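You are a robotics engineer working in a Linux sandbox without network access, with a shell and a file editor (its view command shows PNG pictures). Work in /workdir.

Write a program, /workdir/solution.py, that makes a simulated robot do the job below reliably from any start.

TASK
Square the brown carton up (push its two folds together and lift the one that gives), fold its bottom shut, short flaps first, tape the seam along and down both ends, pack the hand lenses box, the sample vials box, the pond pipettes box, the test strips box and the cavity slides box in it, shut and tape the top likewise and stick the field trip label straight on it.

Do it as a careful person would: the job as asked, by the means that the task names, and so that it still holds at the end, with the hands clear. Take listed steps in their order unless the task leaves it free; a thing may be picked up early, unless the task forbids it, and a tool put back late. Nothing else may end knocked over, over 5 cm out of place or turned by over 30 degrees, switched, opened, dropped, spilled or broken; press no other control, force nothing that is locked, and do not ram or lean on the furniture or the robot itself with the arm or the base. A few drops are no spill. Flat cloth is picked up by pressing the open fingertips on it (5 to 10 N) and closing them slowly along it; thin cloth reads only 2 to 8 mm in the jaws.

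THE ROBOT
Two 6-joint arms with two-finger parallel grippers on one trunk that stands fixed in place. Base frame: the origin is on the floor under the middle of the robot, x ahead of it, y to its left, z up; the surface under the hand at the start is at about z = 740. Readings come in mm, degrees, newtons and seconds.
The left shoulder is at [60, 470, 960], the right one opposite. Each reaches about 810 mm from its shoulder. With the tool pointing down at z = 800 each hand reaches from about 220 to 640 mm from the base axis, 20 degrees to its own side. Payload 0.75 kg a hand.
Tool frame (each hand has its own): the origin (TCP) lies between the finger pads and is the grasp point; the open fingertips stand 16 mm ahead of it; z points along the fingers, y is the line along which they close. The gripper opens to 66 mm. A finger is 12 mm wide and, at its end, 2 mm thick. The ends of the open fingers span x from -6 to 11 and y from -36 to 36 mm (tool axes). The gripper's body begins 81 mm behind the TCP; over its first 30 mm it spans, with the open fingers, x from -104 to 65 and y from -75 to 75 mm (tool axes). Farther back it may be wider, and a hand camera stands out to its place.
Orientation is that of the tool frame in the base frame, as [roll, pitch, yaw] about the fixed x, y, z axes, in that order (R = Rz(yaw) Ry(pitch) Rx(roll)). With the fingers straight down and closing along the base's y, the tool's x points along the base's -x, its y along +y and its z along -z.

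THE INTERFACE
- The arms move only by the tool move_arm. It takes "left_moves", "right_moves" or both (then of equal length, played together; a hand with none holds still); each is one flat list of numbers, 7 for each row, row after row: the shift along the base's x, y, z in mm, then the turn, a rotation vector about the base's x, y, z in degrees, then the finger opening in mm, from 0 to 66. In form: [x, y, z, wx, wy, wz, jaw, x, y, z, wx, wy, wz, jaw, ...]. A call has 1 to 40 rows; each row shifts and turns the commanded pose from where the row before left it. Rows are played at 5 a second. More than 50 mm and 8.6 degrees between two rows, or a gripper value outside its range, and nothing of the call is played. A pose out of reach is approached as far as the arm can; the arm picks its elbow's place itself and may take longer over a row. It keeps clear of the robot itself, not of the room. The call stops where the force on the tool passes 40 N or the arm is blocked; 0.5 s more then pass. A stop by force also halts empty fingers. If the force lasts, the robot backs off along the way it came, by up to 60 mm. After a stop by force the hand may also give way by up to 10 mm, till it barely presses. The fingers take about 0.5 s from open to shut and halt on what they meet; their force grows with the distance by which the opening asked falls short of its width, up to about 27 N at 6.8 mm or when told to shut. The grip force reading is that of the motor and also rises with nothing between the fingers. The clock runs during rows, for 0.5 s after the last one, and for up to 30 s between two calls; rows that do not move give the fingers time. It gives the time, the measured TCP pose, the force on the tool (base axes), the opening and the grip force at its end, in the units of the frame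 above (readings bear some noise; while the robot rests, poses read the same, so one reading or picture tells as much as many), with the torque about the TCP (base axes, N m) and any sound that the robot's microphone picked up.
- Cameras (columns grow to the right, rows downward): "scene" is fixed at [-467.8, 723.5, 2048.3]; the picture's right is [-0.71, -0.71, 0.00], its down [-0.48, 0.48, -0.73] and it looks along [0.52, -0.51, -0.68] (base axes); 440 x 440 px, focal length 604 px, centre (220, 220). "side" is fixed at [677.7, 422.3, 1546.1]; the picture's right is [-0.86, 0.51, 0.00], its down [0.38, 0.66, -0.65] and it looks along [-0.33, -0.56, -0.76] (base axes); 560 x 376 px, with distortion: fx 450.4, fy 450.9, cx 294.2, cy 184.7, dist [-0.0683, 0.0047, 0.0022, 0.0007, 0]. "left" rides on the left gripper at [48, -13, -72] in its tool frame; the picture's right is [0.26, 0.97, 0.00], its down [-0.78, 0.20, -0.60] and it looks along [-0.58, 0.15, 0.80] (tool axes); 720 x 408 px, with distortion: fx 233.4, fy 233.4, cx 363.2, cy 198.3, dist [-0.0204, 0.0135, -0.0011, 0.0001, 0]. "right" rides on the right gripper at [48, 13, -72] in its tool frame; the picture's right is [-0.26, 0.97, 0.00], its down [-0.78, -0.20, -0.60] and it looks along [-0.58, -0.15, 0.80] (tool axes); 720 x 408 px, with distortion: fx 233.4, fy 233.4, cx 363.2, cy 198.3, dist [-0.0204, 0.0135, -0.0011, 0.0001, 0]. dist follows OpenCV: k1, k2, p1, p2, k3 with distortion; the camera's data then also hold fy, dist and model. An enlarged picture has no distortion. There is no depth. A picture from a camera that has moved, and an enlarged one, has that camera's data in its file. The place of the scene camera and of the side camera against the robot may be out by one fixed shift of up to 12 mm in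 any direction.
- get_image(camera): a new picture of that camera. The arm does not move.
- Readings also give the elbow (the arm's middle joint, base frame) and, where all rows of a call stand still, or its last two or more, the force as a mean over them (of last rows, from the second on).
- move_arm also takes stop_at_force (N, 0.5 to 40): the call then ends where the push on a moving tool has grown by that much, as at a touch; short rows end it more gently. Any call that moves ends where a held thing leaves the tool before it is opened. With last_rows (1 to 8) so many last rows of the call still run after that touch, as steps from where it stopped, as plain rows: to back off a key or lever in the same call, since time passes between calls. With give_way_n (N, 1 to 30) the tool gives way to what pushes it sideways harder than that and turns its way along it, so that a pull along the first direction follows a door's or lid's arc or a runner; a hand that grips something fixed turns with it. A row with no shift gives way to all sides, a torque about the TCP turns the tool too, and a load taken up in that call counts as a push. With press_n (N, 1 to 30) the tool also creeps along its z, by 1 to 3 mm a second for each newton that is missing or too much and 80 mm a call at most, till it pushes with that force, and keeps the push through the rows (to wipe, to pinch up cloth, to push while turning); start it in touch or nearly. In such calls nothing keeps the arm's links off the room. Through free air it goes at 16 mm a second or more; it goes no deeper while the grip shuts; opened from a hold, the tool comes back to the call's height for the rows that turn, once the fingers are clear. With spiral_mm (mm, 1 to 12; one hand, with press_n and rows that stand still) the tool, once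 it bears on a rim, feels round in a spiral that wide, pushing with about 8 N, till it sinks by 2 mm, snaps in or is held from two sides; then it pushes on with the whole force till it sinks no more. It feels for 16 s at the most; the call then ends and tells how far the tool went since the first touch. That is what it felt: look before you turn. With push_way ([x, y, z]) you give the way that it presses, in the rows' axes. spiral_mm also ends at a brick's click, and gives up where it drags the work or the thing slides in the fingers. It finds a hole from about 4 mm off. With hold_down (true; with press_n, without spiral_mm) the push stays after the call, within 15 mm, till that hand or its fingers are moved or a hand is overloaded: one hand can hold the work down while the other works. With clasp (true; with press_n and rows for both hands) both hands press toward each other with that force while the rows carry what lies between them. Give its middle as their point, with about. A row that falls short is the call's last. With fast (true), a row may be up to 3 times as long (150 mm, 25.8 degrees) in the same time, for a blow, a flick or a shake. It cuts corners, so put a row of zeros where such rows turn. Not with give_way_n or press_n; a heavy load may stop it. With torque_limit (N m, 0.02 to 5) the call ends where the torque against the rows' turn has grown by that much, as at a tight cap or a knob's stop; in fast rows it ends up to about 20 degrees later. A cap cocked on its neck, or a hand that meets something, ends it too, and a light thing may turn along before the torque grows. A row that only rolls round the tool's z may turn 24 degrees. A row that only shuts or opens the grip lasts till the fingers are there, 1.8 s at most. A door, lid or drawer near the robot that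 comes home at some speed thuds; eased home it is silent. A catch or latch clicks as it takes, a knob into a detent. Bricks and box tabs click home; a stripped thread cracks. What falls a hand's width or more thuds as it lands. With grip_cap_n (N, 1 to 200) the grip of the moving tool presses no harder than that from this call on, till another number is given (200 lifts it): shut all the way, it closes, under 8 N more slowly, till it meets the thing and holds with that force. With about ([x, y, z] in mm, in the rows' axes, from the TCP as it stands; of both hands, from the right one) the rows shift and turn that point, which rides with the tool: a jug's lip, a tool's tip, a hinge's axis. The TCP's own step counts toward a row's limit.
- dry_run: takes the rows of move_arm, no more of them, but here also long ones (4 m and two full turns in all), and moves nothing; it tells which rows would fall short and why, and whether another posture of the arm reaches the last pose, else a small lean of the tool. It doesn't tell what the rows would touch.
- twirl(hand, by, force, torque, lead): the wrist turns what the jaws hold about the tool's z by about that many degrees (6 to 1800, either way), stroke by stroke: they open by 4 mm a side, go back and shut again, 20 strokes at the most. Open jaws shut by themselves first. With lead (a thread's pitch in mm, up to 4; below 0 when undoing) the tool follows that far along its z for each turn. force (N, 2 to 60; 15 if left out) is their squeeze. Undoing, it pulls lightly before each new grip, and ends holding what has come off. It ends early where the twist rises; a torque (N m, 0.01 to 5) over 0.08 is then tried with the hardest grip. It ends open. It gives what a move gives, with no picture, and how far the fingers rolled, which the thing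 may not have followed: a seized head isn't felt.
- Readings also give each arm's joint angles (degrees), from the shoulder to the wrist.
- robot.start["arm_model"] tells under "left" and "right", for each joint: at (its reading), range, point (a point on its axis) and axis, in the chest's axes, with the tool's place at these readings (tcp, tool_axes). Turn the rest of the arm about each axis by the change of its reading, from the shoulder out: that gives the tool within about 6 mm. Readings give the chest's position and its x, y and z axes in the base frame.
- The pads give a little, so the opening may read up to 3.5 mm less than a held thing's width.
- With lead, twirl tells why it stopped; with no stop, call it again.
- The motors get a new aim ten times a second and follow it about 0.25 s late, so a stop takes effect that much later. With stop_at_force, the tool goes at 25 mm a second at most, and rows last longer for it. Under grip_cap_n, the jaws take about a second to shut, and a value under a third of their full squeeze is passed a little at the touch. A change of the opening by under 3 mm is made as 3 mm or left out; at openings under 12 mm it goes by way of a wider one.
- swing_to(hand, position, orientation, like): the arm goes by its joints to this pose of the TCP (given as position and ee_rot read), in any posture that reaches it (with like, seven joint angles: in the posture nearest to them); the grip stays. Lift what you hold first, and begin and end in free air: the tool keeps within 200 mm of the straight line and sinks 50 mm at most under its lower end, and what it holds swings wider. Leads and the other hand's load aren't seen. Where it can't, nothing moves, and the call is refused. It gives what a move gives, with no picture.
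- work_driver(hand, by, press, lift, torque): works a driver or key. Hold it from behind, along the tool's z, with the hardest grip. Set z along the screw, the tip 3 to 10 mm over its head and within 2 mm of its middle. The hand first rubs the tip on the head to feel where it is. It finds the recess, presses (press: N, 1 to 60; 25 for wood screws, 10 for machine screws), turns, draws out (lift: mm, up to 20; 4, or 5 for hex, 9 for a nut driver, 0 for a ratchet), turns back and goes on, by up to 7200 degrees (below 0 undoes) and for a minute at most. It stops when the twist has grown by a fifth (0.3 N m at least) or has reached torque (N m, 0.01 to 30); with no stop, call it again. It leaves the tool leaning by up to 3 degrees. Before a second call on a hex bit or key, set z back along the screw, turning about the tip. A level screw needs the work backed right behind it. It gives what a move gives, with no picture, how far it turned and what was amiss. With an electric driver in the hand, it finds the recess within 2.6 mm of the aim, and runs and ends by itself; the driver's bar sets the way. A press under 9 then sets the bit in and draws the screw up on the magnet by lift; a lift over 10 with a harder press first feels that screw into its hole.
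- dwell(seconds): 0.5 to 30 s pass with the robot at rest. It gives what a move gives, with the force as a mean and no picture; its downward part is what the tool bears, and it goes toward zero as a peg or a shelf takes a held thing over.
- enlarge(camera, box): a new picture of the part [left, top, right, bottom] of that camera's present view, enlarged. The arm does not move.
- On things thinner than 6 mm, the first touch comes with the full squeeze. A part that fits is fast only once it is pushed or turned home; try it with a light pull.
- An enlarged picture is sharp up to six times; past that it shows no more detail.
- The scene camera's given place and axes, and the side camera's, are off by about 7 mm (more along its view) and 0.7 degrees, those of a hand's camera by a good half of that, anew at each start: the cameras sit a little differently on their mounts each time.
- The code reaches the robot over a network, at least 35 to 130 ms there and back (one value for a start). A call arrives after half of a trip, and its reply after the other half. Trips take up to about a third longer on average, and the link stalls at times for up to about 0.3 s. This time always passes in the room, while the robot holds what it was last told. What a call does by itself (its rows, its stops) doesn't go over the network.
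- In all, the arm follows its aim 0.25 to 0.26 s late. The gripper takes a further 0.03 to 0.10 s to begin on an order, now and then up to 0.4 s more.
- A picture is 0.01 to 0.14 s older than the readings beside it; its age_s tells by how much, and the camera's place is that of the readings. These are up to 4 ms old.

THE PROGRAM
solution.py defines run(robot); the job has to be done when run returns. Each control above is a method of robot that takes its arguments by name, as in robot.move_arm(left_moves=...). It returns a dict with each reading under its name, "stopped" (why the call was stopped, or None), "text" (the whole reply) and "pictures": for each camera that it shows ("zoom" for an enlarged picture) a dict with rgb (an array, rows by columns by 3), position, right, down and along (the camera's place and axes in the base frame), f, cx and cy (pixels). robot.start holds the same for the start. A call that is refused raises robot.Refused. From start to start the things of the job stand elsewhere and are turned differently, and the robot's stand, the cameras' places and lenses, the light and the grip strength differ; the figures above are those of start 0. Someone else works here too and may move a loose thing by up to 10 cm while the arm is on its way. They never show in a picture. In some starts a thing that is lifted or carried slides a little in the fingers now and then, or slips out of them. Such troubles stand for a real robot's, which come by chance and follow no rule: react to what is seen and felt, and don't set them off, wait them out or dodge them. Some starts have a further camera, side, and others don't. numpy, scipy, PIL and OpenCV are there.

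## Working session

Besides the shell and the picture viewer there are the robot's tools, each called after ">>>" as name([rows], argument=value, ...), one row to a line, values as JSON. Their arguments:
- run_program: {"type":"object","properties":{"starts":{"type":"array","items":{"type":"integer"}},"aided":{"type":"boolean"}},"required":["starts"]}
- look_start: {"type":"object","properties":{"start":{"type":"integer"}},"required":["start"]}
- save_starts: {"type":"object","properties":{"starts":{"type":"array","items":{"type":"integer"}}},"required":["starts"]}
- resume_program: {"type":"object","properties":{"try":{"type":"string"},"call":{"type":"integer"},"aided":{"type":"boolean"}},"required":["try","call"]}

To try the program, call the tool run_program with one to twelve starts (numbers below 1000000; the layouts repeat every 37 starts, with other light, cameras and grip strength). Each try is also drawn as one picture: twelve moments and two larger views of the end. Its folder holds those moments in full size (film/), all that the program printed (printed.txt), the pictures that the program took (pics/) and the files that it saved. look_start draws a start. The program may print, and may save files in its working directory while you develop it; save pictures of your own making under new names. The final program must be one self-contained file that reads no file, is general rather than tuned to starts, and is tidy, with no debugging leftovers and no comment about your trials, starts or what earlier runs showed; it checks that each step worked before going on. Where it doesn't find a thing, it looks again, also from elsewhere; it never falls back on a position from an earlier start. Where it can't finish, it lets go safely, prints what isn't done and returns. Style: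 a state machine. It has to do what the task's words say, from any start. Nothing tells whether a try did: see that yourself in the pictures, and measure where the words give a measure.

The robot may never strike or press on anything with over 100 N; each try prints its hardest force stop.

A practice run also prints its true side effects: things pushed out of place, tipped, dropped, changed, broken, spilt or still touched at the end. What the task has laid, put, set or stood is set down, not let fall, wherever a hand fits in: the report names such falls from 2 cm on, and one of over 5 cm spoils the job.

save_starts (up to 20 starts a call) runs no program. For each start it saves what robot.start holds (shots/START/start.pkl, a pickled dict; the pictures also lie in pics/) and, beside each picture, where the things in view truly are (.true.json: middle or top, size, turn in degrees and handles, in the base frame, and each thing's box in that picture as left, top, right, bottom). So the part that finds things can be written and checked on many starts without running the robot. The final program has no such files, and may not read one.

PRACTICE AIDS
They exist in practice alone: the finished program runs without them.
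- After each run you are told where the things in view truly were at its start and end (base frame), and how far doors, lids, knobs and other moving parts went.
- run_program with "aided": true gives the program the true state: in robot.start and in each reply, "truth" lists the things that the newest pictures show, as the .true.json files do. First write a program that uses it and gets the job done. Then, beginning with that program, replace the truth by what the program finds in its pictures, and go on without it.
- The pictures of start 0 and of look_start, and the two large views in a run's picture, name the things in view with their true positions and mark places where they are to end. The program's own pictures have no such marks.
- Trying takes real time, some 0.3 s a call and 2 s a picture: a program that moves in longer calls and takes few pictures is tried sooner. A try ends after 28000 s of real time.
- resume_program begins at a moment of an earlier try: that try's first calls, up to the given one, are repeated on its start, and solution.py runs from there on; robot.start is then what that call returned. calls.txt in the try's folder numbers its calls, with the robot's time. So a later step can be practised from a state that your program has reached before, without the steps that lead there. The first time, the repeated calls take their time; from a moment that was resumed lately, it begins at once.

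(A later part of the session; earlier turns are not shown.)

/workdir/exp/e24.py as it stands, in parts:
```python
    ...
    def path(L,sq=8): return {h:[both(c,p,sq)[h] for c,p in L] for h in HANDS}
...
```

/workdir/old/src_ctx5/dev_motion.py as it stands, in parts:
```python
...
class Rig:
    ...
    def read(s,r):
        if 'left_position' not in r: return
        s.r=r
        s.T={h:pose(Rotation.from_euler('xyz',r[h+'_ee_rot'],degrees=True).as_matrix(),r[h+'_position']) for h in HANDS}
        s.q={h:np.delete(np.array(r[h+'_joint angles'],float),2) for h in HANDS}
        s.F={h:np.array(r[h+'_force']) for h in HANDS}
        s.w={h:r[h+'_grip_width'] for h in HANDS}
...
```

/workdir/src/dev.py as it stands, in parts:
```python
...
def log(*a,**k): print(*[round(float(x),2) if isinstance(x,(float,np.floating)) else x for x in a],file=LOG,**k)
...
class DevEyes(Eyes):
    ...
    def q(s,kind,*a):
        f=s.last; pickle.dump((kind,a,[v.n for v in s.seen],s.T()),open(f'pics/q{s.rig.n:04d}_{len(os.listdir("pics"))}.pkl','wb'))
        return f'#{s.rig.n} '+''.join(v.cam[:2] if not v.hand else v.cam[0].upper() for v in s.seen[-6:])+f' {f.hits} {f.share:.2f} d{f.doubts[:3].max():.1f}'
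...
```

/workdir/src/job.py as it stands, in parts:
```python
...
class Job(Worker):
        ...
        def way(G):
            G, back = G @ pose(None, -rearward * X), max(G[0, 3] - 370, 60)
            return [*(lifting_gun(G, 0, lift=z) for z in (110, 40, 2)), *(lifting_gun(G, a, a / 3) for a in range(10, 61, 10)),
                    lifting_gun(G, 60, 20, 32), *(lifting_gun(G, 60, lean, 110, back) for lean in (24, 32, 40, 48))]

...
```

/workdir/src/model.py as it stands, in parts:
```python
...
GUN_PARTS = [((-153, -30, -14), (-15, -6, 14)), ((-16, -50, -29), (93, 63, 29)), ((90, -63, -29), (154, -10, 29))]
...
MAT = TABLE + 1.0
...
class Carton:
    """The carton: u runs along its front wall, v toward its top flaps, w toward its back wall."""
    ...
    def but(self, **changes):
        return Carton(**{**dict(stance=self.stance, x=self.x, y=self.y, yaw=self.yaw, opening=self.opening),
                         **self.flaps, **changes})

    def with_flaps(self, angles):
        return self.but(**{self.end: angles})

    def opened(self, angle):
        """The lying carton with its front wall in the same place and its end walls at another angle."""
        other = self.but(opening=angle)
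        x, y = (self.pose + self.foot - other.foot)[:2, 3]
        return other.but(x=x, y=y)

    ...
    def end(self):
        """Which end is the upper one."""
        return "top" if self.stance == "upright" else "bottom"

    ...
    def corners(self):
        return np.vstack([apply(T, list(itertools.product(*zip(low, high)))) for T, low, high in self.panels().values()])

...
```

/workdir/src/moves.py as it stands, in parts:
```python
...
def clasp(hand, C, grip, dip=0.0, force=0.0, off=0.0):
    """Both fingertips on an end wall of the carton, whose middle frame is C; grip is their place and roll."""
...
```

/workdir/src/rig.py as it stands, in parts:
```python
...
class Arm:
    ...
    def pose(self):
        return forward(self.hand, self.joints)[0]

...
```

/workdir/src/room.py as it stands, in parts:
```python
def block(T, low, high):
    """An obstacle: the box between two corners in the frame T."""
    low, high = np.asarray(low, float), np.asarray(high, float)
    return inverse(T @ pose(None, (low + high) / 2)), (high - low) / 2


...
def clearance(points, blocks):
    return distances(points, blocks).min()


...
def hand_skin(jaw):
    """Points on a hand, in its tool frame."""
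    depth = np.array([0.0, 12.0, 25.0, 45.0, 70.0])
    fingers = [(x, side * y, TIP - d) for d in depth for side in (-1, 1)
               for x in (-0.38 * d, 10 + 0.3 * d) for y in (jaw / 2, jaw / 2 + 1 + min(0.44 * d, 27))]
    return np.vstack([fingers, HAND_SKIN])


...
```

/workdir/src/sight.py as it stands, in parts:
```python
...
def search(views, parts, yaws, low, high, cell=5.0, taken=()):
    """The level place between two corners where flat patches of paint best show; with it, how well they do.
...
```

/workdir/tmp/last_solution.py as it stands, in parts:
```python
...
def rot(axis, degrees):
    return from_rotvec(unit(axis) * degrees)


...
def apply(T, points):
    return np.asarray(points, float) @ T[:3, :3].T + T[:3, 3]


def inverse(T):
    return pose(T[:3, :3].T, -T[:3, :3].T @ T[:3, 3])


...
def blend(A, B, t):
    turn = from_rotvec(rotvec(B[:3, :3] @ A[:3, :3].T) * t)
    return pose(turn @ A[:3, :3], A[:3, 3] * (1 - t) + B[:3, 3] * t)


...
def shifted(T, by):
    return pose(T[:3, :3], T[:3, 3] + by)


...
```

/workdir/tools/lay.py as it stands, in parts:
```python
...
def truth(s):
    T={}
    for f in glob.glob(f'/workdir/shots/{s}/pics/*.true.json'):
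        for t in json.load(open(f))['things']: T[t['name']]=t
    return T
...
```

View /workdir/tmp/a.png

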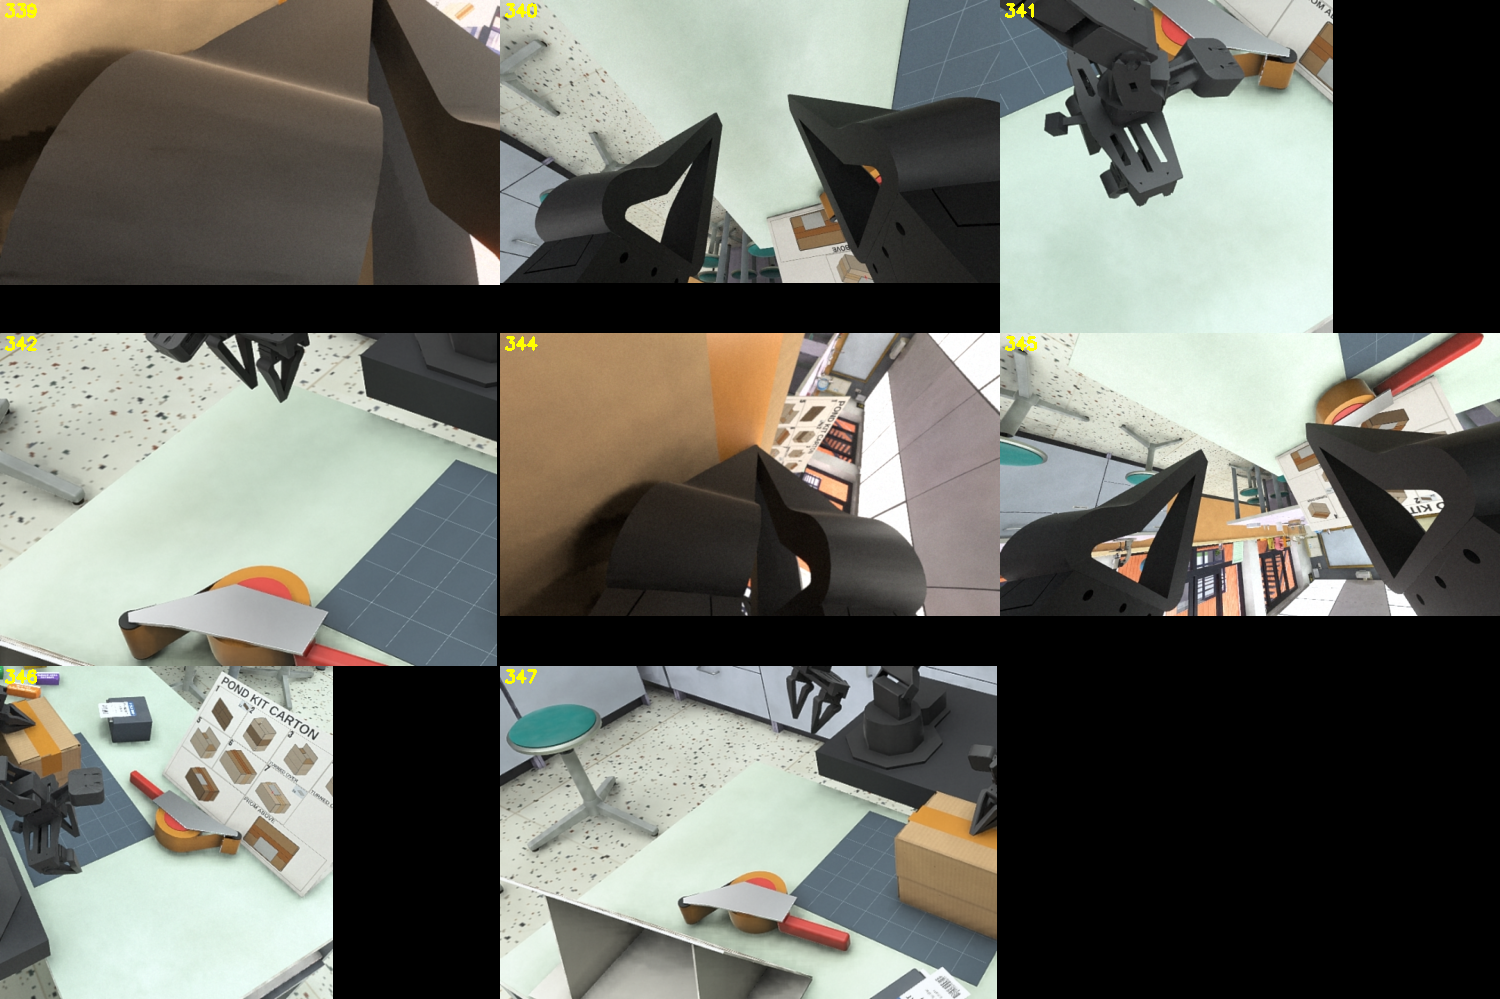

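```bash
cd /workdir && grep -n "left the tool" runs/*/log.txt | grep -v "TROUBLE" | cut -c1-130; echo; grep -h "TROUBLE" runs/1*/log.txt | grep -i "left the" | cut -c1-120 | sort | uniq -c
```

```text
runs/061_start8/log.txt:15:108 t176 r p[ 425.5 -249.6  975.7] e[30.5 -2.  61. ] F[-2.  0.  0.] w0.0 stopped in row 15 (right hand)
runs/074_start8/log.txt:192:667 t952 l p[282.   60.5 823.3] e[-5.6 -5.5 -9.4] F[ 2. -2.  1.] w30.8 stopped in row 5 (left hand): t
runs/086_start8/log.txt:35:493 t812 r p[ 288.6 -381.4 1087.9] e[-1.7 -0.4 -0.1] F[-0. -0. -2.] w0.0 stopped in row 10 (right hand)
runs/094_start20/log.txt:126:433 t617 r p[269.8  81.1 843.6] e[-68.9 256.9 -66.9] F[3. 7. 2.] w29.3 stopped in row 1 (right hand):
runs/096_start11/log.txt:4:511 t663 l p[287.1 311.  835.4] e[0.4 1.  0.9] F[-0.  0. -0.] w4.5 stopped in row 5 (left hand): the he
runs/096_start11/log.txt:18:540 t681 l p[290.6 310.4 830. ] e[ 3.3 -1.8 -4.5] F[ 1. -1.  1.] w5.2 stopped in row 5 (left hand): th
runs/098_start30/log.txt:93:351 t507 r p[269.2  78.8 828.5] e[-1.2 -0.9 -6. ] F[ 6. 12.  1.] w17.0 stopped in row 5 (right hand): 
runs/106_start16/log.txt:15:476 t546 r p[ 487.8 -544.9  886.7] e[ 36.8   5.3 113.7] F[-3.  1. -1.] w0.0 stopped in row 15 (right h
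runs/108_start13/log.txt:197:573 t812 l p[442.  312.9 832.8] e[-0.7  1.3  4.3] F[-0.  0. -1.] w0.0 stopped in row 5 (left hand): t
runs/108_start13/log.txt:223:644 t901 l p[484.4 388.4 828.8] e[ 2.5 -1.2  4.3] F[ 0. -1.  0.] w0.0 stopped in row 5 (left hand): t
runs/108_start24/log.txt:206:503 t745 l p[269.5  76.9 823.2] e[-0.9  1.9  8.7] F[-1.  1.  0.] w33.2 stopped in row 3 (left hand): 
runs/108_start27/log.txt:18:46 t70 l p[253.5  44.7 832.7] e[ 0.7 -0.4 -1.8] F[-2.  4. -0.] w26.9 stopped in row 6 (left hand): the
runs/108_start42/log.txt:155:444 t601 r p[260.9  72.9 825.7] e[-5.2 -4.  -8.8] F[ 3. 12.  1.] w30.4 stopped in row 5 (right hand):
runs/116_start31/log.txt:140:401 t576 l p[398.6 158.2 835.1] e[128.2  73.2  -1.4] F[-1. -0. -1.] w32.1 stopped in row 4 (left hand
runs/119_start6/log.txt:117:298 t437 r p[ 477.9 -644.5 1051.9] e[-0.4 -1.4 -4.1] F[-0. -0. -1.] w0.0 stopped in row 11 (right hand
runs/119_start7/log.txt:18:47 t80 l p[220.4  75.4 827.5] e[-1.8  2.4 -2. ] F[ 2. -1. -1.] w0.0 stopped in row 6 (left hand): the h
runs/119_start7/log.txt:215:630 t874 l p[519.4 191.2 833.2] e[-1.   1.7 -3.3] F[1. 0. 0.] w19.1 stopped in row 6 (left hand): the 

      1 !! TROUBLE clear_site 46 a move fell short: stopped in row 6 (left hand): the held thing left the tool; the commanded po
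      1 !! TROUBLE clear_site 47 a move fell short: stopped in row 6 (left hand): the held thing left the tool; the commanded po
      1 !! TROUBLE pack_boxes 401 a move fell short: stopped in row 4 (left hand): the held thing left the tool; the commanded p
      1 !! TROUBLE pack_boxes 444 a move fell short: stopped in row 5 (right hand): the held thing left the tool; the commanded 
      1 !! TROUBLE pack_boxes 503 a move fell short: stopped in row 3 (left hand): the held thing left the tool; the commanded p
      1 !! TROUBLE pack_boxes 573 a move fell short: stopped in row 5 (left hand): the held thing left the tool; the commanded p
      1 !! TROUBLE pack_boxes 630 a move fell short: stopped in row 6 (left hand): the held thing left the tool; the commanded p
      1 !! TROUBLE pack_boxes 644 a move fell short: stopped in row 5 (left hand): the held thing left the tool; the commanded p
      1 !! TROUBLE put_gun_back 298 a move fell short: stopped in row 11 (right hand): the held thing left the tool; the command
```

```bash
cd /workdir && sed -n 20,37p runs/086_start8/log.txt | cut -c1-170; echo; sed -n 1,17p runs/106_start16/log.txt | cut -c1-170; cat > tmp/g4.py <<'E'
import glob,re
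for f in sorted(glob.glob('/workdir/runs/1[01]*_start*/log.txt')):
    out=[]
    for l in open(f):
        if l.startswith('== fetch_gun') and out: print(f.split('/')[3],*out); out=[]
        m=re.search(r'hang #\d+ \S+ \d+ \S+ \S+ \[([^\]]*)\]',l)
        if m:
            a=[float(x) for x in m[1].split()]; out.append('%4.0f/%2.0f/%2.0f'%(a[0],a[3],a[4]) if len(a)==5 else '')
    if out: print(f.split('/')[3],*out)
E
python3 tmp/g4.py
```

```text
(-129.0, -46, 83)gun unseen
463 t777 l p[ 313.9 -146.9  844.4] e[  3.3 -11.8  40.5] F[-1. -2. 18.] w0.0  left hand out of reach, approached as far as the arm can=row 1 (row 1: the arm would meet the
(-121.0, -46, 83, 6)gun unseen
(-121.0, -4, 78, 6)gun unseen
low 3.902671088957163
(-86, 14.0, 75, 6, 85)gun unseen
   TRUTH {'brown carton': ([386.0, -152.0, 789.0], -92.0, 90)} Bb=90 Bt=90 Bw=92 Fb=90 Ft=89 Lb=90 Lt=90 Lw=88 Rt=90
475 t787 l p[ 313.5 -147.3  844.2] e[ 60.5 -41.3  20.2] F[ 1. -8. 18.] w0.0  left hand out of reach, approached as far as the arm can=row 1 (row 1: the arm would meet the
(90, 14.0, 14, 6, 90)gun unseen
   TRUTH {'brown carton': ([384.0, -153.0, 789.0], -92.0, 90)} Bb=90 Bt=90 Bw=92 Fb=90 Ft=90 Lb=90 Lt=90 Lw=88 Rt=90
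   CARTON upright [ 312.5 -153.4  -91.7] open 87.8 res [0.6 1.3 1. ] dz 0.5
(127, -20, 12)gun unseen
(121.0, -26, 14, 4.5, 180)gun unseen
(121.0, -50, 25, 4.5, 180)gun unseen
(123.0, -54, 62, 4.5, 180)gun unseen
493 t812 r p[ 288.6 -381.4 1087.9] e[-1.7 -0.4 -0.1] F[-0. -0. -2.] w0.0 stopped in row 10 (right hand): the held thing left the tool; the commanded pose is now the measu
TROUBLE dev: stopped
   TRUTH {'brown carton': ([385.0, -153.0, 789.0], -92.0, 90)} Bb=90 Bt=89 Bw=92 Fb=90 Ft=88 Lb=90 Lt=90 Lw=88 Rt=90

   red tape gun #434 LRscsi 273 0.92 d0.9 [ 521.7 -518.4  769.    10.8] | err [ 0.7 -0.8  0.  -0.1] 
   hang #444 LRscsi 374 0.58 d0.6 [8.  0.1 0.5 6.3 4.6] | true [7.7 0.7] roller err [-2.2  0.2  0.6]
cap 22 21.8 20.3
   hang #449 LRscsi 434 0.71 d0.5 [27.4 -0.3  0.5  3.   5.8] | true [27.   0.4] roller err [-3.4  0.2 -1.2]
cap 18 21.8 20.4
   hang #454 LRscsi 437 0.72 d0.6 [27.5 -0.4  0.5  2.6  5.9] | true [26.5 -0.3] roller err [-1.9  1.8 -1.8]
cap 15 21.8 15.7
   hang #459 LRscsi 433 0.72 d0.6 [27.5 -0.4  0.4  2.5  5.8] | true [26.4  0.2] roller err [-1.6 -0.2 -2.6]
cap 12 21.9 12.9
   hang #464 LRscsi 424 0.71 d0.5 [32.5 -0.2  0.4  2.6  5.6] | true [31.6  0.4] roller err [-2.4  0.2 -1.9]
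cap 10 21.9 9.7
   hang #469 LRscsi 423 0.70 d0.5 [35.7 -0.4  0.6  2.4  5.3] | true [35.3  0.1] roller err [-3.   0.7 -0.9]
cap 200 21.8 33.0
   hang #474 LRscsi 422 0.71 d0.5 [35.8 -0.4  0.5  2.5  5.4] | true [35.   0.6] roller err [-2.2 -1.4 -2.2]
476 t546 r p[ 487.8 -544.9  886.7] e[ 36.8   5.3 113.7] F[-3.  1. -1.] w0.0 stopped in row 15 (right hand): the held thing left the tool; the commanded pose is now the me
100_start24   12/ 2/ 7   13/ 0/ 7
101_start16  -22/-2/-4  -16/-1/-4  -10/-3/-4   -2/-7/-2
101_start16  -22/-2/-4  -16/-2/-3  -10/-3/-3   -2/-7/-1   -4/-6/-2
101_start3  -25/-2/-2  -25/-3/-2  -24/-4/-2  -24/-4/-2
101_start3  -29/ 1/ 2  -29/-2/ 3  -28/-4/ 3  -28/-4/ 3
101_start3  -32/-1/ 2  -31/-3/ 5  -31/-5/ 6  -31/-6/ 6
101_start3    5/ 5/ 5    8/ 4/ 5   13/ 7/ 4   10/ 2/ 4   10/ 2/ 4   11/ 5/ 4
101_start3    9/ 4/ 5   14/ 3/ 6   12/ 2/ 5   12/ 3/ 5   13/ 0/ 5
101_start3    9/ 4/ 5   14/ 2/ 6   14/ 2/ 6   13/ 2/ 7   22/ 3/ 5
101_start5   10/ 3/-0   10/ 3/-0   11/ 2/-0   23/ 1/-2   24/-0/-2   23/ 2/-2   24/ 2/-1
102_start3   14/ 2/ 7   14/ 2/ 6   15/ 0/ 6
103_start3   13/ 2/ 6   13/ 2/ 6   14/ 1/ 6
105_start3   14/ 1/ 6   14/ 2/ 6   15/ 1/ 6
106_start16    8/ 6/ 5   27/ 3/ 6   28/ 3/ 6   28/ 2/ 6   32/ 3/ 6   36/ 2/ 5   36/ 2/ 5
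107_start16   23/ 2/ 6   23/ 2/ 6   24/ 4/ 5   24/ 4/ 5
108_start13   22/ 2/ 5   22/ 2/ 5   28/ 6/ 6   28/ 7/ 5   29/ 4/ 5
108_start13   21/ 6/ 4   21/ 6/ 4   21/ 6/ 4   22/ 6/ 5   23/ 3/ 4
108_start24   18/11/ 1   18/11/ 1   18/11/ 1   18/14/ 1   17/12/ 0
108_start24   21/ 5/ 4   22/ 5/ 4   22/ 4/ 4   22/ 6/ 5   20/ 6/ 4
108_start27   25/ 6/ 1   25/ 6/ 2   24/ 7/-1   24/ 9/-1   24/10/ 1
108_start27   28/ 6/ 2   28/ 7/ 2   27/ 8/ 1   28/ 9/ 1   29/ 9/ 2
108_start27   25/ 7/ 0   25/ 7/-0   24/ 8/-1   25/ 9/-2   27/ 9/-0
108_start27   25/ 6/-1   25/ 7/-1   24/ 7/-2   26/ 8/-2   24/10/ 0
108_start42   24/ 4/ 4   25/ 4/ 5   24/ 5/ 3   25/ 6/ 3   24/ 5/ 3
108_start42   26/ 7/ 4   27/ 6/ 4   27/ 8/ 2   27/ 9/ 2   26/ 9/ 2
113_start24   17/12/ 0
114_start24   17/12/ 0
116_start0   25/ 7/-1   26/ 7/-1   26/ 8/ 0   26/10/ 0   25/ 8/ 1
116_start0   22/ 7/-1   22/ 7/-1   23/ 8/ 0   24/11/-0   23/ 9/ 0
116_start2   25/ 5/ 5   25/ 5/ 5   24/ 5/ 3   24/ 7/ 3   23/ 5/ 3
116_start2   26/ 5/ 4   26/ 5/ 4   26/ 6/ 3   27/ 8/ 3
116_start2   27/ 4/ 5   27/ 4/ 6   26/ 6/ 4   28/ 6/ 4
116_start2   26/ 4/ 4   26/ 4/ 5   25/ 6/ 3   26/ 8/ 3   26/ 5/ 4
116_start31   21/ 4/ 3   22/ 5/ 4   22/ 4/ 6   22/ 6/ 6   21/ 4/ 4
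116_start31   23/ 3/ 4   23/ 3/ 4   23/ 4/ 7   24/ 4/ 7   24/ 3/ 4
116_start35   22/11/-3   23/11/-3   22/11/-4   23/13/-2   23/14/-0
116_start35   22/11/-3   22/11/-3   18/12/-1   20/13/-2   22/12/-0
116_start35   21/10/-4   21/10/-4   18/11/-2   18/12/-2   21/12/-1
116_start35   21/10/-4   21/11/-5   18/10/-4   21/12/-4   24/12/-3
116_start35   24/10/-2   25/10/-2   24/ 9/-1   25/11/-1   26/11/ 0
119_start1   21/11/ 2   21/10/ 2   24/13/ 2   23/15/ 3   25/14/ 3
119_start4   24/ 6/ 3   24/ 6/ 3   25/ 9/ 5   26/10/ 5   24/ 9/ 4
119_start6   27/ 5/ 5   27/ 5/ 6   30/11/ 3   30/12/ 4   30/11/ 5
119_start7   19/ 7/-2   19/ 7/-2   19/ 6/-1   18/ 8/-1   19/ 8/-1
119_start7   20/ 6/-0   20/ 6/-0   21/ 6/ 0   22/ 8/ 1   22/ 6/ 1
119_start9   23/ 7/ 5   23/ 7/ 5   24/ 7/ 5   23/ 7/ 5   22/ 7/ 5
119_start9   25/ 2/ 5   25/ 2/ 6   26/ 4/ 6   26/ 4/ 6   26/ 4/ 6
119_start9   22/ 5/ 6   23/ 6/ 6   23/ 5/ 7   24/ 6/ 7   24/ 4/ 6
```

```bash
cd /workdir && cut -c1-175 runs/119_start1/log.txt | sed -n '/== clear_site/,/== open_carton/p' | grep -v "^   hand lenses\|^   test strips\|^   sample vials" | head -120
```

```text
== clear_site 38 t0
   pond pipette #42 Lscsi 92 0.91 d0.8 [402.5 151.9 754.   15.3] | err [ 1.9 -0.4  0.  -0.5] 
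   pick pond pipettes [ 0.   1.1 -2.3]
   held #49 L 63 0.98 d1.2 [0.2 0.7 2.6 0.  0.  0. ] | true [1.  0.  3.2] 0
   put pond pipettes [-1.7  1.2 -0.8]
   pond pipette #57 Lscsi 129 0.99 d0.8 [323.1 350.8 754.  156.1] | err [ 0.6 -0.9  0.   0.3] 
   cavity slide #63 Lscsi 80 0.98 d0.9 [579.8 236.5 751.  179.9] | err [ 0.8 -0.1  0.  -0.9] 
!! TROUBLE clear_site 63 no hand gets at the cavity slides box
   PEEK 64 Bb=0 Bt=0 Ft=0 Lb=0 Lt=0 Lw=2
== take_stock 64 t0
   C #70 Lscsi 364 0.98 d1.0 ly [ 386.6 -121.4  -65.4    2.1] [0 0 0 0] | err [1.4 1.2 0.6 0. ] [0 0 0 0] 
   C #76 LRscsi 505 0.93 d0.7 ly [ 386.5 -120.9  -65.5    1.9] [0 0 0 0] | err [ 1.2  1.3  0.2 -0.1] [0 0 0 0] 
   pond pipette #87 Lscsi 145 0.99 d0.8 [321.9 351.  754.  155.7] | err [-0.5 -0.6  0.  -0.1] 
   cavity slide #93 Lscsi 66 0.93 d1.3 [578.6 236.3 751.  179.8] | err [-0.4 -0.3  0.  -1. ] 
== clear_site 93 t0
== drag_carton 93 t0
   C #98 LRscsi 328 0.87 d0.7 ly [ 387.  -121.8  -65.5    1.9] [0 0 0 0] | err [ 1.4  0.3  0.1 -0.1] [0 0 0 0] 
   C #106 LRscsi 347 0.88 d0.7 ly [ 368.8 -174.8  -68.5    2. ] [0 0 0 0] | err [1.4 0.8 0.  0. ] [0 0 0 0] 
   C #111 LRscsi 346 0.88 d0.7 ly [ 367.9 -175.5  -68.4    2. ] [0 0 0 0] | err [0.4 0.  0.  0. ] [0 0 0 0] 
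   C #119 LRscsi 355 0.90 d0.7 ly [ 359.6 -182.2  -70.6    2. ] [0 0 0 0] | err [ 1.7  1.  -0.1  0. ] [0 0 0 0] 
   C #124 LRscsi 326 0.87 d0.7 ly [ 360.1 -182.6  -70.6    2. ] [0 0 0 0] | err [ 2.   0.5 -0.2  0. ] [0 0 0 0] 
   C #132 LRscsi 364 0.91 d0.7 ly [ 357.5 -177.2  -74.4    2. ] [0 0 0 0] | err [0.6 0.7 0.2 0. ] [0 0 0 0] 
   C #137 LRscsi 348 0.91 d0.7 ly [ 358.5 -177.9  -74.5    2. ] [0 0 0 0] | err [1.5 0.  0.  0. ] [0 0 0 0] 
   C #145 LRscsi 340 0.89 d0.8 ly [ 354.9 -185.   -79.5    2. ] [0 0 0 0] | err [ 1.3 -0.5  0.1  0. ] [0 0 0 0] 
!! TROUBLE drag_carton 145 the flat carton does not follow the hand
   PEEK 146 Bb=0 Bt=0 Bw=178 Fb=0 Ft=0 Lb=0 Lt=0 Lw=2 Rb=-0 Rt=-0 Rw=2
== take_stock 146 t0
   C #152 Lscsi 333 0.90 d1.1 ly [ 355.7 -184.9  -79.3    1.2] [0 0 0 0] | err [ 2.3 -0.3  0.1 -0.8] [0 0 0 0] 
   C #158 LRscsi 533 0.90 d0.6 ly [ 355.5 -183.9  -79.4    1.6] [0 0 0 0] | err [ 2.   0.6  0.2 -0.4] [0 0 0 0] 
   pond pipette #169 Lscsi 147 0.99 d0.8 [321.9 351.  754.  155.8] | err [-0.5 -0.6  0.   0. ] 
   cavity slide #175 Lscsi 64 0.91 d1.3 [ 578.3  236.   751.  -180. ] | err [-0.6 -0.6  0.  -0.7] 
== clear_site 175 t0
== drag_carton 175 t0
   C #180 LRscsi 342 0.91 d0.7 ly [ 355.3 -184.9  -79.4    1.6] [0 0 0 0] | err [ 1.6 -0.5  0.1 -0.4] [0 0 0 0] 
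   C #188 LRscsi 324 0.87 d0.7 ly [ 355.9 -185.6  -81.8    2. ] [0 0 0 0] | err [ 1.9 -0.1 -0.   0. ] [0 0 0 0] 
   C #193 LRscsi 326 0.88 d0.7 ly [ 354.8 -186.7  -81.7    2. ] [0 0 0 0] | err [ 0.8 -1.2  0.1  0. ] [0 0 0 0] 
   C #201 LRscsi 320 0.90 d0.7 ly [ 354.  -180.1  -84.     2. ] [0 0 0 0] | err [ 2.3 -0.  -0.1  0. ] [0 0 0 0] 
   C #206 LRscsi 339 0.91 d0.7 ly [ 352.4 -180.8  -83.7    2. ] [0 0 0 0] | err [ 0.6 -0.8  0.1  0. ] [0 0 0 0] 
   C #214 LRscsi 327 0.91 d0.7 ly [ 353.8 -184.3  -84.8    2. ] [0 0 0 0] | err [ 2.3  0.  -0.1  0. ] [0 0 0 0] 
   C #219 LRscsi 361 0.93 d0.7 ly [ 353.3 -184.6  -84.7    2. ] [0 0 0 0] | err [ 1.6 -0.3  0.1  0. ] [0 0 0 0] 
   C #227 LRscsi 327 0.91 d0.7 ly [ 353.6 -185.5  -85.6    2. ] [0 0 0 0] | err [ 2.4 -0.  -0.2  0. ] [0 0 0 0] 
!! TROUBLE drag_carton 227 the flat carton does not follow the hand
   PEEK 228 Bb=0 Bt=0 Bw=178 Fb=0 Ft=0 Lb=0 Lt=0 Lw=2 Rb=-0 Rt=0 Rw=2
== take_stock 228 t0
   C #234 Lscsi 340 0.93 d1.1 ly [ 353.1 -186.1  -85.3    1.1] [0 0 0 0] | err [ 1.9 -0.6  0.3 -0.9] [0 0 0 0] 
   C #240 LRscsi 529 0.94 d0.6 ly [ 353.  -185.8  -85.4    1.6] [0 0 0 0] | err [ 1.9 -0.3  0.1 -0.4] [0 0 0 0] 
   pond pipette #251 Lscsi 145 0.99 d0.8 [321.8 351.  754.  155.7] | err [-0.6 -0.7  0.  -0.1] 
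   cavity slide #257 Lscsi 63 0.90 d1.3 [578.3 236.3 751.  179.7] | err [-0.7 -0.3  0.  -1. ] 
== clear_site 257 t0
== drag_carton 257 t0
== open_carton 257 t0
```

```bash
cd /workdir && cut -c1-215 runs/119_start1/log.txt | sed -n '/== put_gun_back/,$p' | grep -v "^   hand lenses\|^   test strips\|^   sample vials\|^   pond\|^   cavity" | head -60
```

```text
== put_gun_back 449 t533
   red tape gun #459 LRscsi 292 0.65 d0.8 [ 424.  -441.5  769.    13.7] | err [-0.2  0.3  0.   1. ] 
== check_tape 459 t0
   C #469 scsiLRscsi 702 0.74 d0.7 bo [ 322.6 -150.9  -85.4   87.2] [90 90 90 90] | err [ 1.9  1.6 -0.6 -0.1] [90 90 90 90] 
   tape 72 72 72 70 68 67 65 60 58 57 56 56 56 57 54 53 54 57 62 18 19 18 55 53 52
== turn_upright 469 t0
   C #477 LRscsi 342 0.76 d0.8 bo [ 325.3 -158.3  -85.1   81.4] [92 81 90 93] | err [ 4.6 -5.7 -0.4 -5.9] [92 90 90 90] 
478 t583 l p[312.5   4.9 845.5] e[ 0.1 25.6  2.4] F[ 5. -4. -6.] w56.1 r p[ 348.7 -320.   867.8] e[ 12.8 -24.   24.6] F[4. 2. 4.] w55.8 stopped in row 3 (right hand): the force on the tool passed its limit at 48 N (
!! TROUBLE turn_upright 478 a move fell short: stopped in row 3 (right hand): the force on the tool passed its limit at 48 N (the readings are from after the stop); the commanded pose is now the measured one
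   PEEK 479 Bb=90 Fb=90 Lb=90 Lt=0 Lw=87 Rb=90 Rt=0 Rw=87
== take_stock 479 t0
   C #489 scsi 191 0.73 d1.5 up [ 324.7 -153.1  -84.4   93.4] [-2  3  1  3] | err [ 19.2   4.  -22.7   6.1] [-2  3  1  0] res 161
   C #495 LRscsi 349 0.78 d0.8 up [ 324.6 -152.1  -84.6   93.8] [-1  3  1  2] | err [ 3.1  0.5 -3.3  6.5] [-1  3  0  2] res 161
== bring_back 512 t0
   C #518 LRscsi 277 0.69 d0.8 up [ 324.  -153.1  -84.4   94.1] [-2  3  1  2] | err [-4.7 -1.4 -1.6  6.8] [-2  3  0  0] res 161
   C #528 LRscsi 270 0.65 d0.8 up [ 372.3 -156.9  -91.3   94.7] [-4  4  2  1] | err [13.9 -0.6 -1.3  7.4] [-4  4  0  1] res 161
== take_stock 528 t0
   C #537 Lscsi 233 0.66 d1.7 NONE | true [ 350.  -159.8  -65.9   87.3] [-4  4  2  1] res 161
   lookout carton right
   C #542 scsiLRscsi 505 0.71 d0.8 up [ 372.7 -157.1  -91.    93.1] [-4  5  1  3] | err [ 32.    5.5 -28.5   5.8] [-4  1  1  1] res 161
   C #548 LRscsi 333 0.75 d0.8 up [ 371.9 -159.4  -91.1   93. ] [-2  4 -1  3] | err [20.6 -3.1 -1.4  5.7] [-2  4  0  1] res 161
== splay_flaps 565 t0
   C #571 LRscsi 215 0.60 d1.0 up [ 372.4 -159.1  -91.4   92.4] [-2  4  0  4] | err [ 6.  -2.6 -3.8  5.1] [-2  4  0  1] res 161
572 t692 l p[365.5 -44.1 910.9] e[-12.4 -36.3  41.9] F[-5.  5. -4.] w0.0 r p[ 374.9 -259.   924. ] e[ 7.3 54.5 62.5] F[-4. -1.  1.] w0.3 stopped in row 15 (right hand): the force on the tool passed its limit at 42 N
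!! TROUBLE splay_flaps 572 a move fell short: stopped in row 15 (right hand): the force on the tool passed its limit at 42 N (the readings are from after the stop); the commanded pose is now the measured one
   PEEK 573 Bb=90 Bw=93 Fb=90 Lb=90 Lt=0 Lw=87 Rb=90 Rw=87
== take_stock 573 t0
   C #582 Lscsi 220 0.68 d1.8 NONE | true [ 368.9 -169.4  -84.8   87.2] [-2  4  0  1] res 161
   lookout carton right
   C #587 scsiLRscsi 475 0.66 d0.9 up [ 378.9 -168.6  -91.9   91.6] [-5  5  2  2] | err [ 32.6   6.1 -27.7   4.4] [-5  1  2  1] res 161
   C #593 LRscsi 339 0.75 d1.0 up [ 377.8 -171.7  -92.2   94.2] [-4  5 -1  2] | err [21.4 -2.7 -1.5  7. ] [-4  5  0  1] res 161
== bring_back 610 t0
   C #616 LRscsi 279 0.63 d0.8 up [ 376.7 -169.   -92.    95.2] [-6  5  5  1] | err [20.2  0.  -1.3  8. ] [-6  5  0  1] res 161
   C #626 LRscsi 278 0.65 d0.8 up [ 372.2 -157.6  -91.6   95.4] [-4  4  1  1] | err [12.7 -0.3 -1.1  8.1] [-4  4  0  1] res 161
== take_stock 626 t0
   C #635 Lscsi 219 0.69 d1.5 up [ 373.1 -157.7  -91.6   95.5] [-5  4  1 -1] | err [ 8.2 -0.1 -7.2  8.2] [-5  4  1  1] res 161
   C #641 LRscsi 332 0.75 d1.0 up [ 372.9 -158.8  -91.5   93.7] [-2  3  0  3] | err [20.5 -1.6 -1.2  6.4] [-2  3  0  1] res 161
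== splay_flaps 658 t0
   C #664 LRscsi 220 0.61 d1.0 up [ 372.9 -159.4  -91.9   92.6] [-1  3  0  4] | err [ 3.8 -1.8 -3.5  5.3] [-1  3  0  4] res 161
665 t791 l p[388.6 -74.9 924.1] e[  9.  -66.8  55.2] F[-10.  14.  -2.] w0.0 r p[ 385.4 -245.4  922.5] e[18.6 68.3 61.1] F[-6. -2.  5.] w0.0 stopped in row 8 (right hand): the force on the tool passed its limit at 40
!! TROUBLE splay_flaps 665 a move fell short: stopped in row 8 (right hand): the force on the tool passed its limit at 40 N (the readings are from after the stop); the commanded pose is now the measured one
   PEEK 666 Bb=90 Bw=93 Fb=90 Lb=90 Lw=87 Rb=90 Rt=1 Rw=87
== take_stock 666 t0
   C #675 Lscsi 200 0.66 d1.5 up [ 385.6 -154.   -90.9   97.8] [-4  2 -3 -4] | err [ 19.8   5.6 -24.1  10.5] [-4  2 -3  1] res 161
   C #681 LRscsi 353 0.78 d0.9 up [ 385.8 -157.2  -90.7   93.8] [-1  3  1  2] | err [19.6 -0.7 -1.3  6.5] [-1  3  0  1] res 161
== bring_back 698 t0
   C #704 LRscsi 256 0.65 d0.8 up [ 385.4 -156.5  -90.7   95.6] [-4  3  0  0] | err [11.4  0.1 -1.8  8.3] [-4  3  0  1] res 160
   C #714 LRscsi 261 0.65 d0.9 up [ 370.8 -158.4  -91.    93.7] [-4  4  2  2] | err [13.7 -1.9 -1.2  6.4] [-4  4  0  1] res 161
== take_stock 714 t0
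   C #723 Lscsi 220 0.68 d1.5 up [ 370.6 -156.1  -90.8   96. ] [-6  3  0 -1] | err [ 20.3   3.2 -23.    8.7] [-6  3  0  1] res 161
   C #729 LRscsi 360 0.78 d0.9 up [ 370.2 -157.3  -90.8   94. ] [-2  3  0  2] | err [20.1 -0.9 -1.3  6.7] [-2  3  0  1] res 161
== splay_flaps 746 t0
   C #752 LRscsi 225 0.61 d0.9 up [ 370.7 -157.4  -91.1   93. ] [-1  4  1  3] | err [ 5.4 -0.9 -3.5  5.7] [-1  4  1  1] res 161
753 t890 l p[380.2 -20.4 895.4] e[  4.7 -14.3  26.4] F[-5.  7. -2.] w0.0 r p[ 385.6 -284.7  921. ] e[19.  27.2 59.6] F[-2.  0.  1.] w0.0 stopped in row 15 (right hand): the force on the tool passed its limit at 46 N
!! TROUBLE splay_flaps 753 a move fell short: stopped in row 15 (right hand): the force on the tool passed its limit at 46 N (the readings are from after the stop); the commanded pose is now the measured one
   PEEK 754 Bb=90 Bw=93 Fb=90 Lb=90 Lt=0 Lw=87 Rb=90 Rw=87
```

View /workdir/runs/119_start1/film.png

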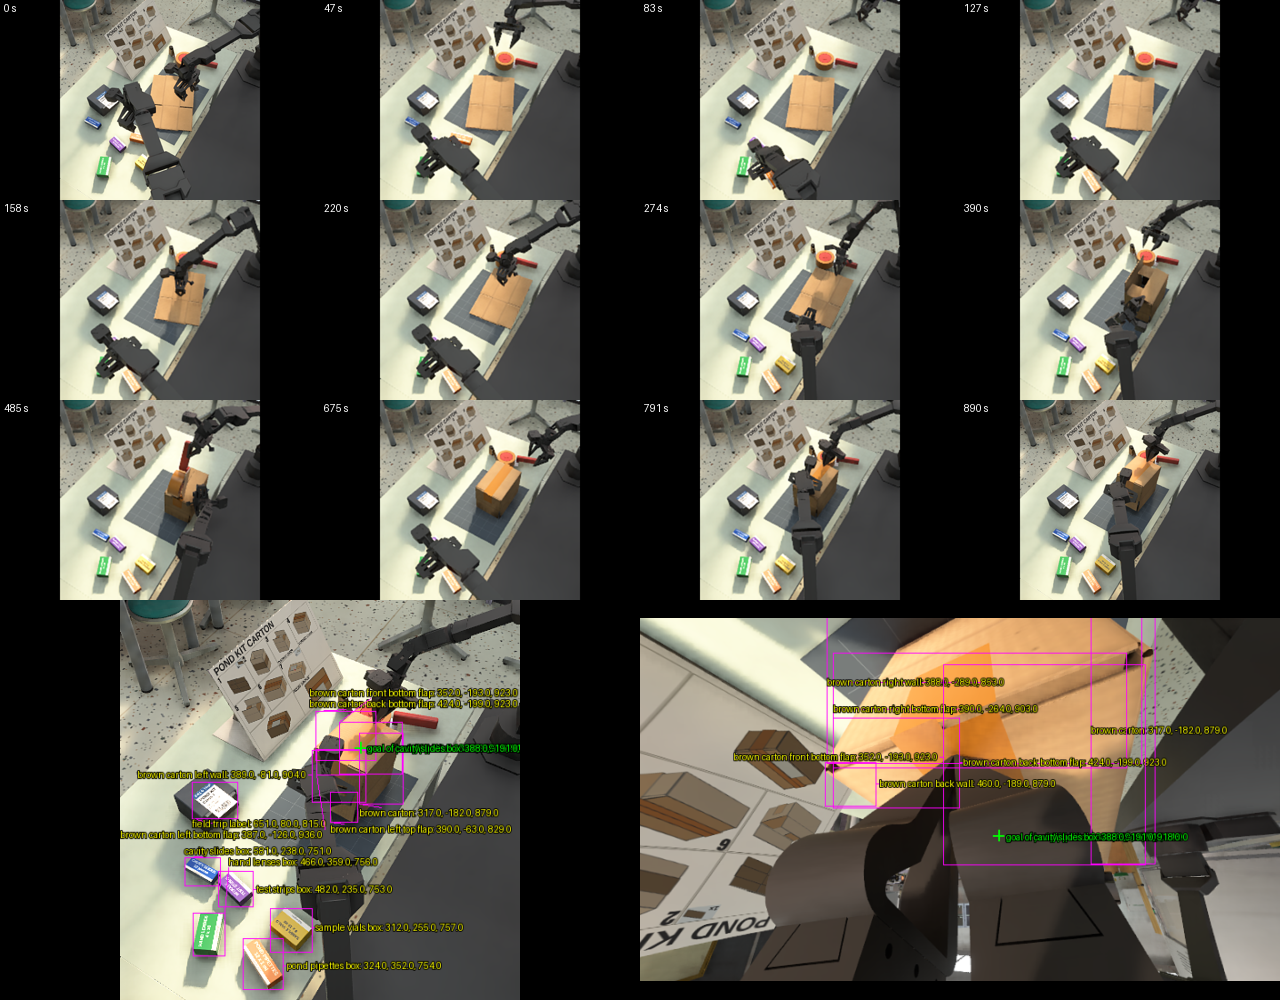

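```bash
cd /workdir && cat > tmp/g5.py <<'E'
import sys; exec(open('/workdir/tools/lib.py').read()); sys.path.insert(0,'/workdir/tools'); from lay import truth
P=lambda t:pose(rot(Z,t['yaw']),t['centre'])
def stops(C,end,dips,turn):
    A,B=C.pose,end.pose; back=B@pose(rot(X,-turn)); way=[(A,dips[0]),(shifted(A,12*Z),dips[0])]
    for t in np.linspace(0,1,2+abs(turn)//22):
        D=blend(A,back,t)@pose(rot(X,turn*t)); lowest=apply(D@inverse(A),C.corners())[:,2].min()
        way.append((shifted(D,Z*(MAT+(48 if turn else 14)-lowest)),dips[0]+(dips[1]-dips[0])*t))
    return way+[(shifted(B,14*Z),dips[1]),(B,dips[1])]
def pts(way,grip):
    Ts=[clasp('right',shifted(way[0][0],25*Z),grip,way[0][1],off=50),clasp('right',way[0][0],grip,way[0][1],off=12)]+[clasp('right',C,grip,d) for C,d in way]+[clasp('right',way[-1][0],grip,way[-1][1],off=10),clasp('right',shifted(way[-1][0],25*Z),grip,way[-1][1],off=55)]
    return [apply(T,hand_skin(56)) for T in Ts]
L=Carton('lying',347,-195,-90,2).opened(90); U=Carton('bottom up',322,-157,-90); V=Carton('upright',370,-155,-91.5)
a=pts(stops(L,U,(0,-12),-90),(0,40,0)); b=pts(stops(U.with_flaps((90,)*4),V.but(bottom=(90,)*4),(-12,12),180),(14,0,13))
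for n,p in (('stand',a),('turn',b)): print(n,[ (round(q[:,2].min()),*q[q[:,2].argmin(),:2].round().astype(int).tolist()) for q in p])
rows=[]
for s in range(37):
    t=truth(s).get('red tape gun')
    if not t: rows.append((0,s,'unseen')); continue
    G=P(t); bl=[block(G,*p) for p in GUN_PARTS]
    rows.append((-t['centre'][1],s,'x%.0f y%.0f yaw%.0f'%(*t['centre'][:2],t['yaw']),'stand %.0f'%min(clearance(q,bl) for q in a),'turn',np.round([clearance(q,bl) for q in b[:5]]),'%.0f'%min(clearance(q,bl) for q in b)))
for r in sorted(rows)[:22]: print(*r[1:])
E
python3 tmp/g5.py; grep -n "red tape" runs/119_start1/log.txt | cut -c1-140; grep -n "^ANYWHERE" -A3 src/*.py
```

```text
stand [(810, 387, -406), (785, 387, -368), (785, 387, -356), (797, 387, -356), (833, 387, -356), (855, 367, -331), (867, 431, -365), (853, 403, -375), (836, 371, -386), (815, 337, -396), (783, 337, -396), (769, 337, -396), (769, 337, -406), (794, 337, -451)]
turn [(777, 320, -447), (752, 320, -409), (752, 320, -397), (764, 320, -397), (798, 320, -397), (810, 314, -390), (811, 362, -386), (811, 408, -382), (800, 362, -354), (801, 398, -354), (810, 360, -356), (817, 389, -358), (817, 362, -348), (802, 381, -351), (768, 381, -351), (754, 381, -351), (754, 380, -361), (779, 379, -406)]
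0 unseen
1 unseen
3 unseen
4 unseen
5 unseen
6 unseen
7 unseen
8 unseen
9 unseen
10 unseen
11 unseen
12 unseen
13 unseen
14 unseen
15 unseen
16 unseen
17 unseen
18 unseen
19 unseen
20 unseen
21 unseen
22 unseen
9:   red tape gun #32 LRLRLR 1307 0.89 d0.3 [ 419.5 -415.5  769.    11.3] | err [-4.5  0.5  0.   0.3] 
100:   red tape gun #373 LRscsi 289 0.92 d0.9 [ 422.8 -438.2  769.    12.4] | err [ 0.5  0.6  0.  -0.4] 
157:   red tape gun #459 LRscsi 292 0.65 d0.8 [ 424.  -441.5  769.    13.7] | err [-0.2  0.3  0.   1. ] 
src/eyes.py:3:ANYWHERE = {"carton": ((150, -450), (640, 100)), "box": ((170, -420), (760, 480)),
src/eyes.py-4-            "gun": ((220, -780), (620, -330)), "label": ((400, -300), (800, 200))}
src/eyes.py-5-
src/eyes.py-6-
```

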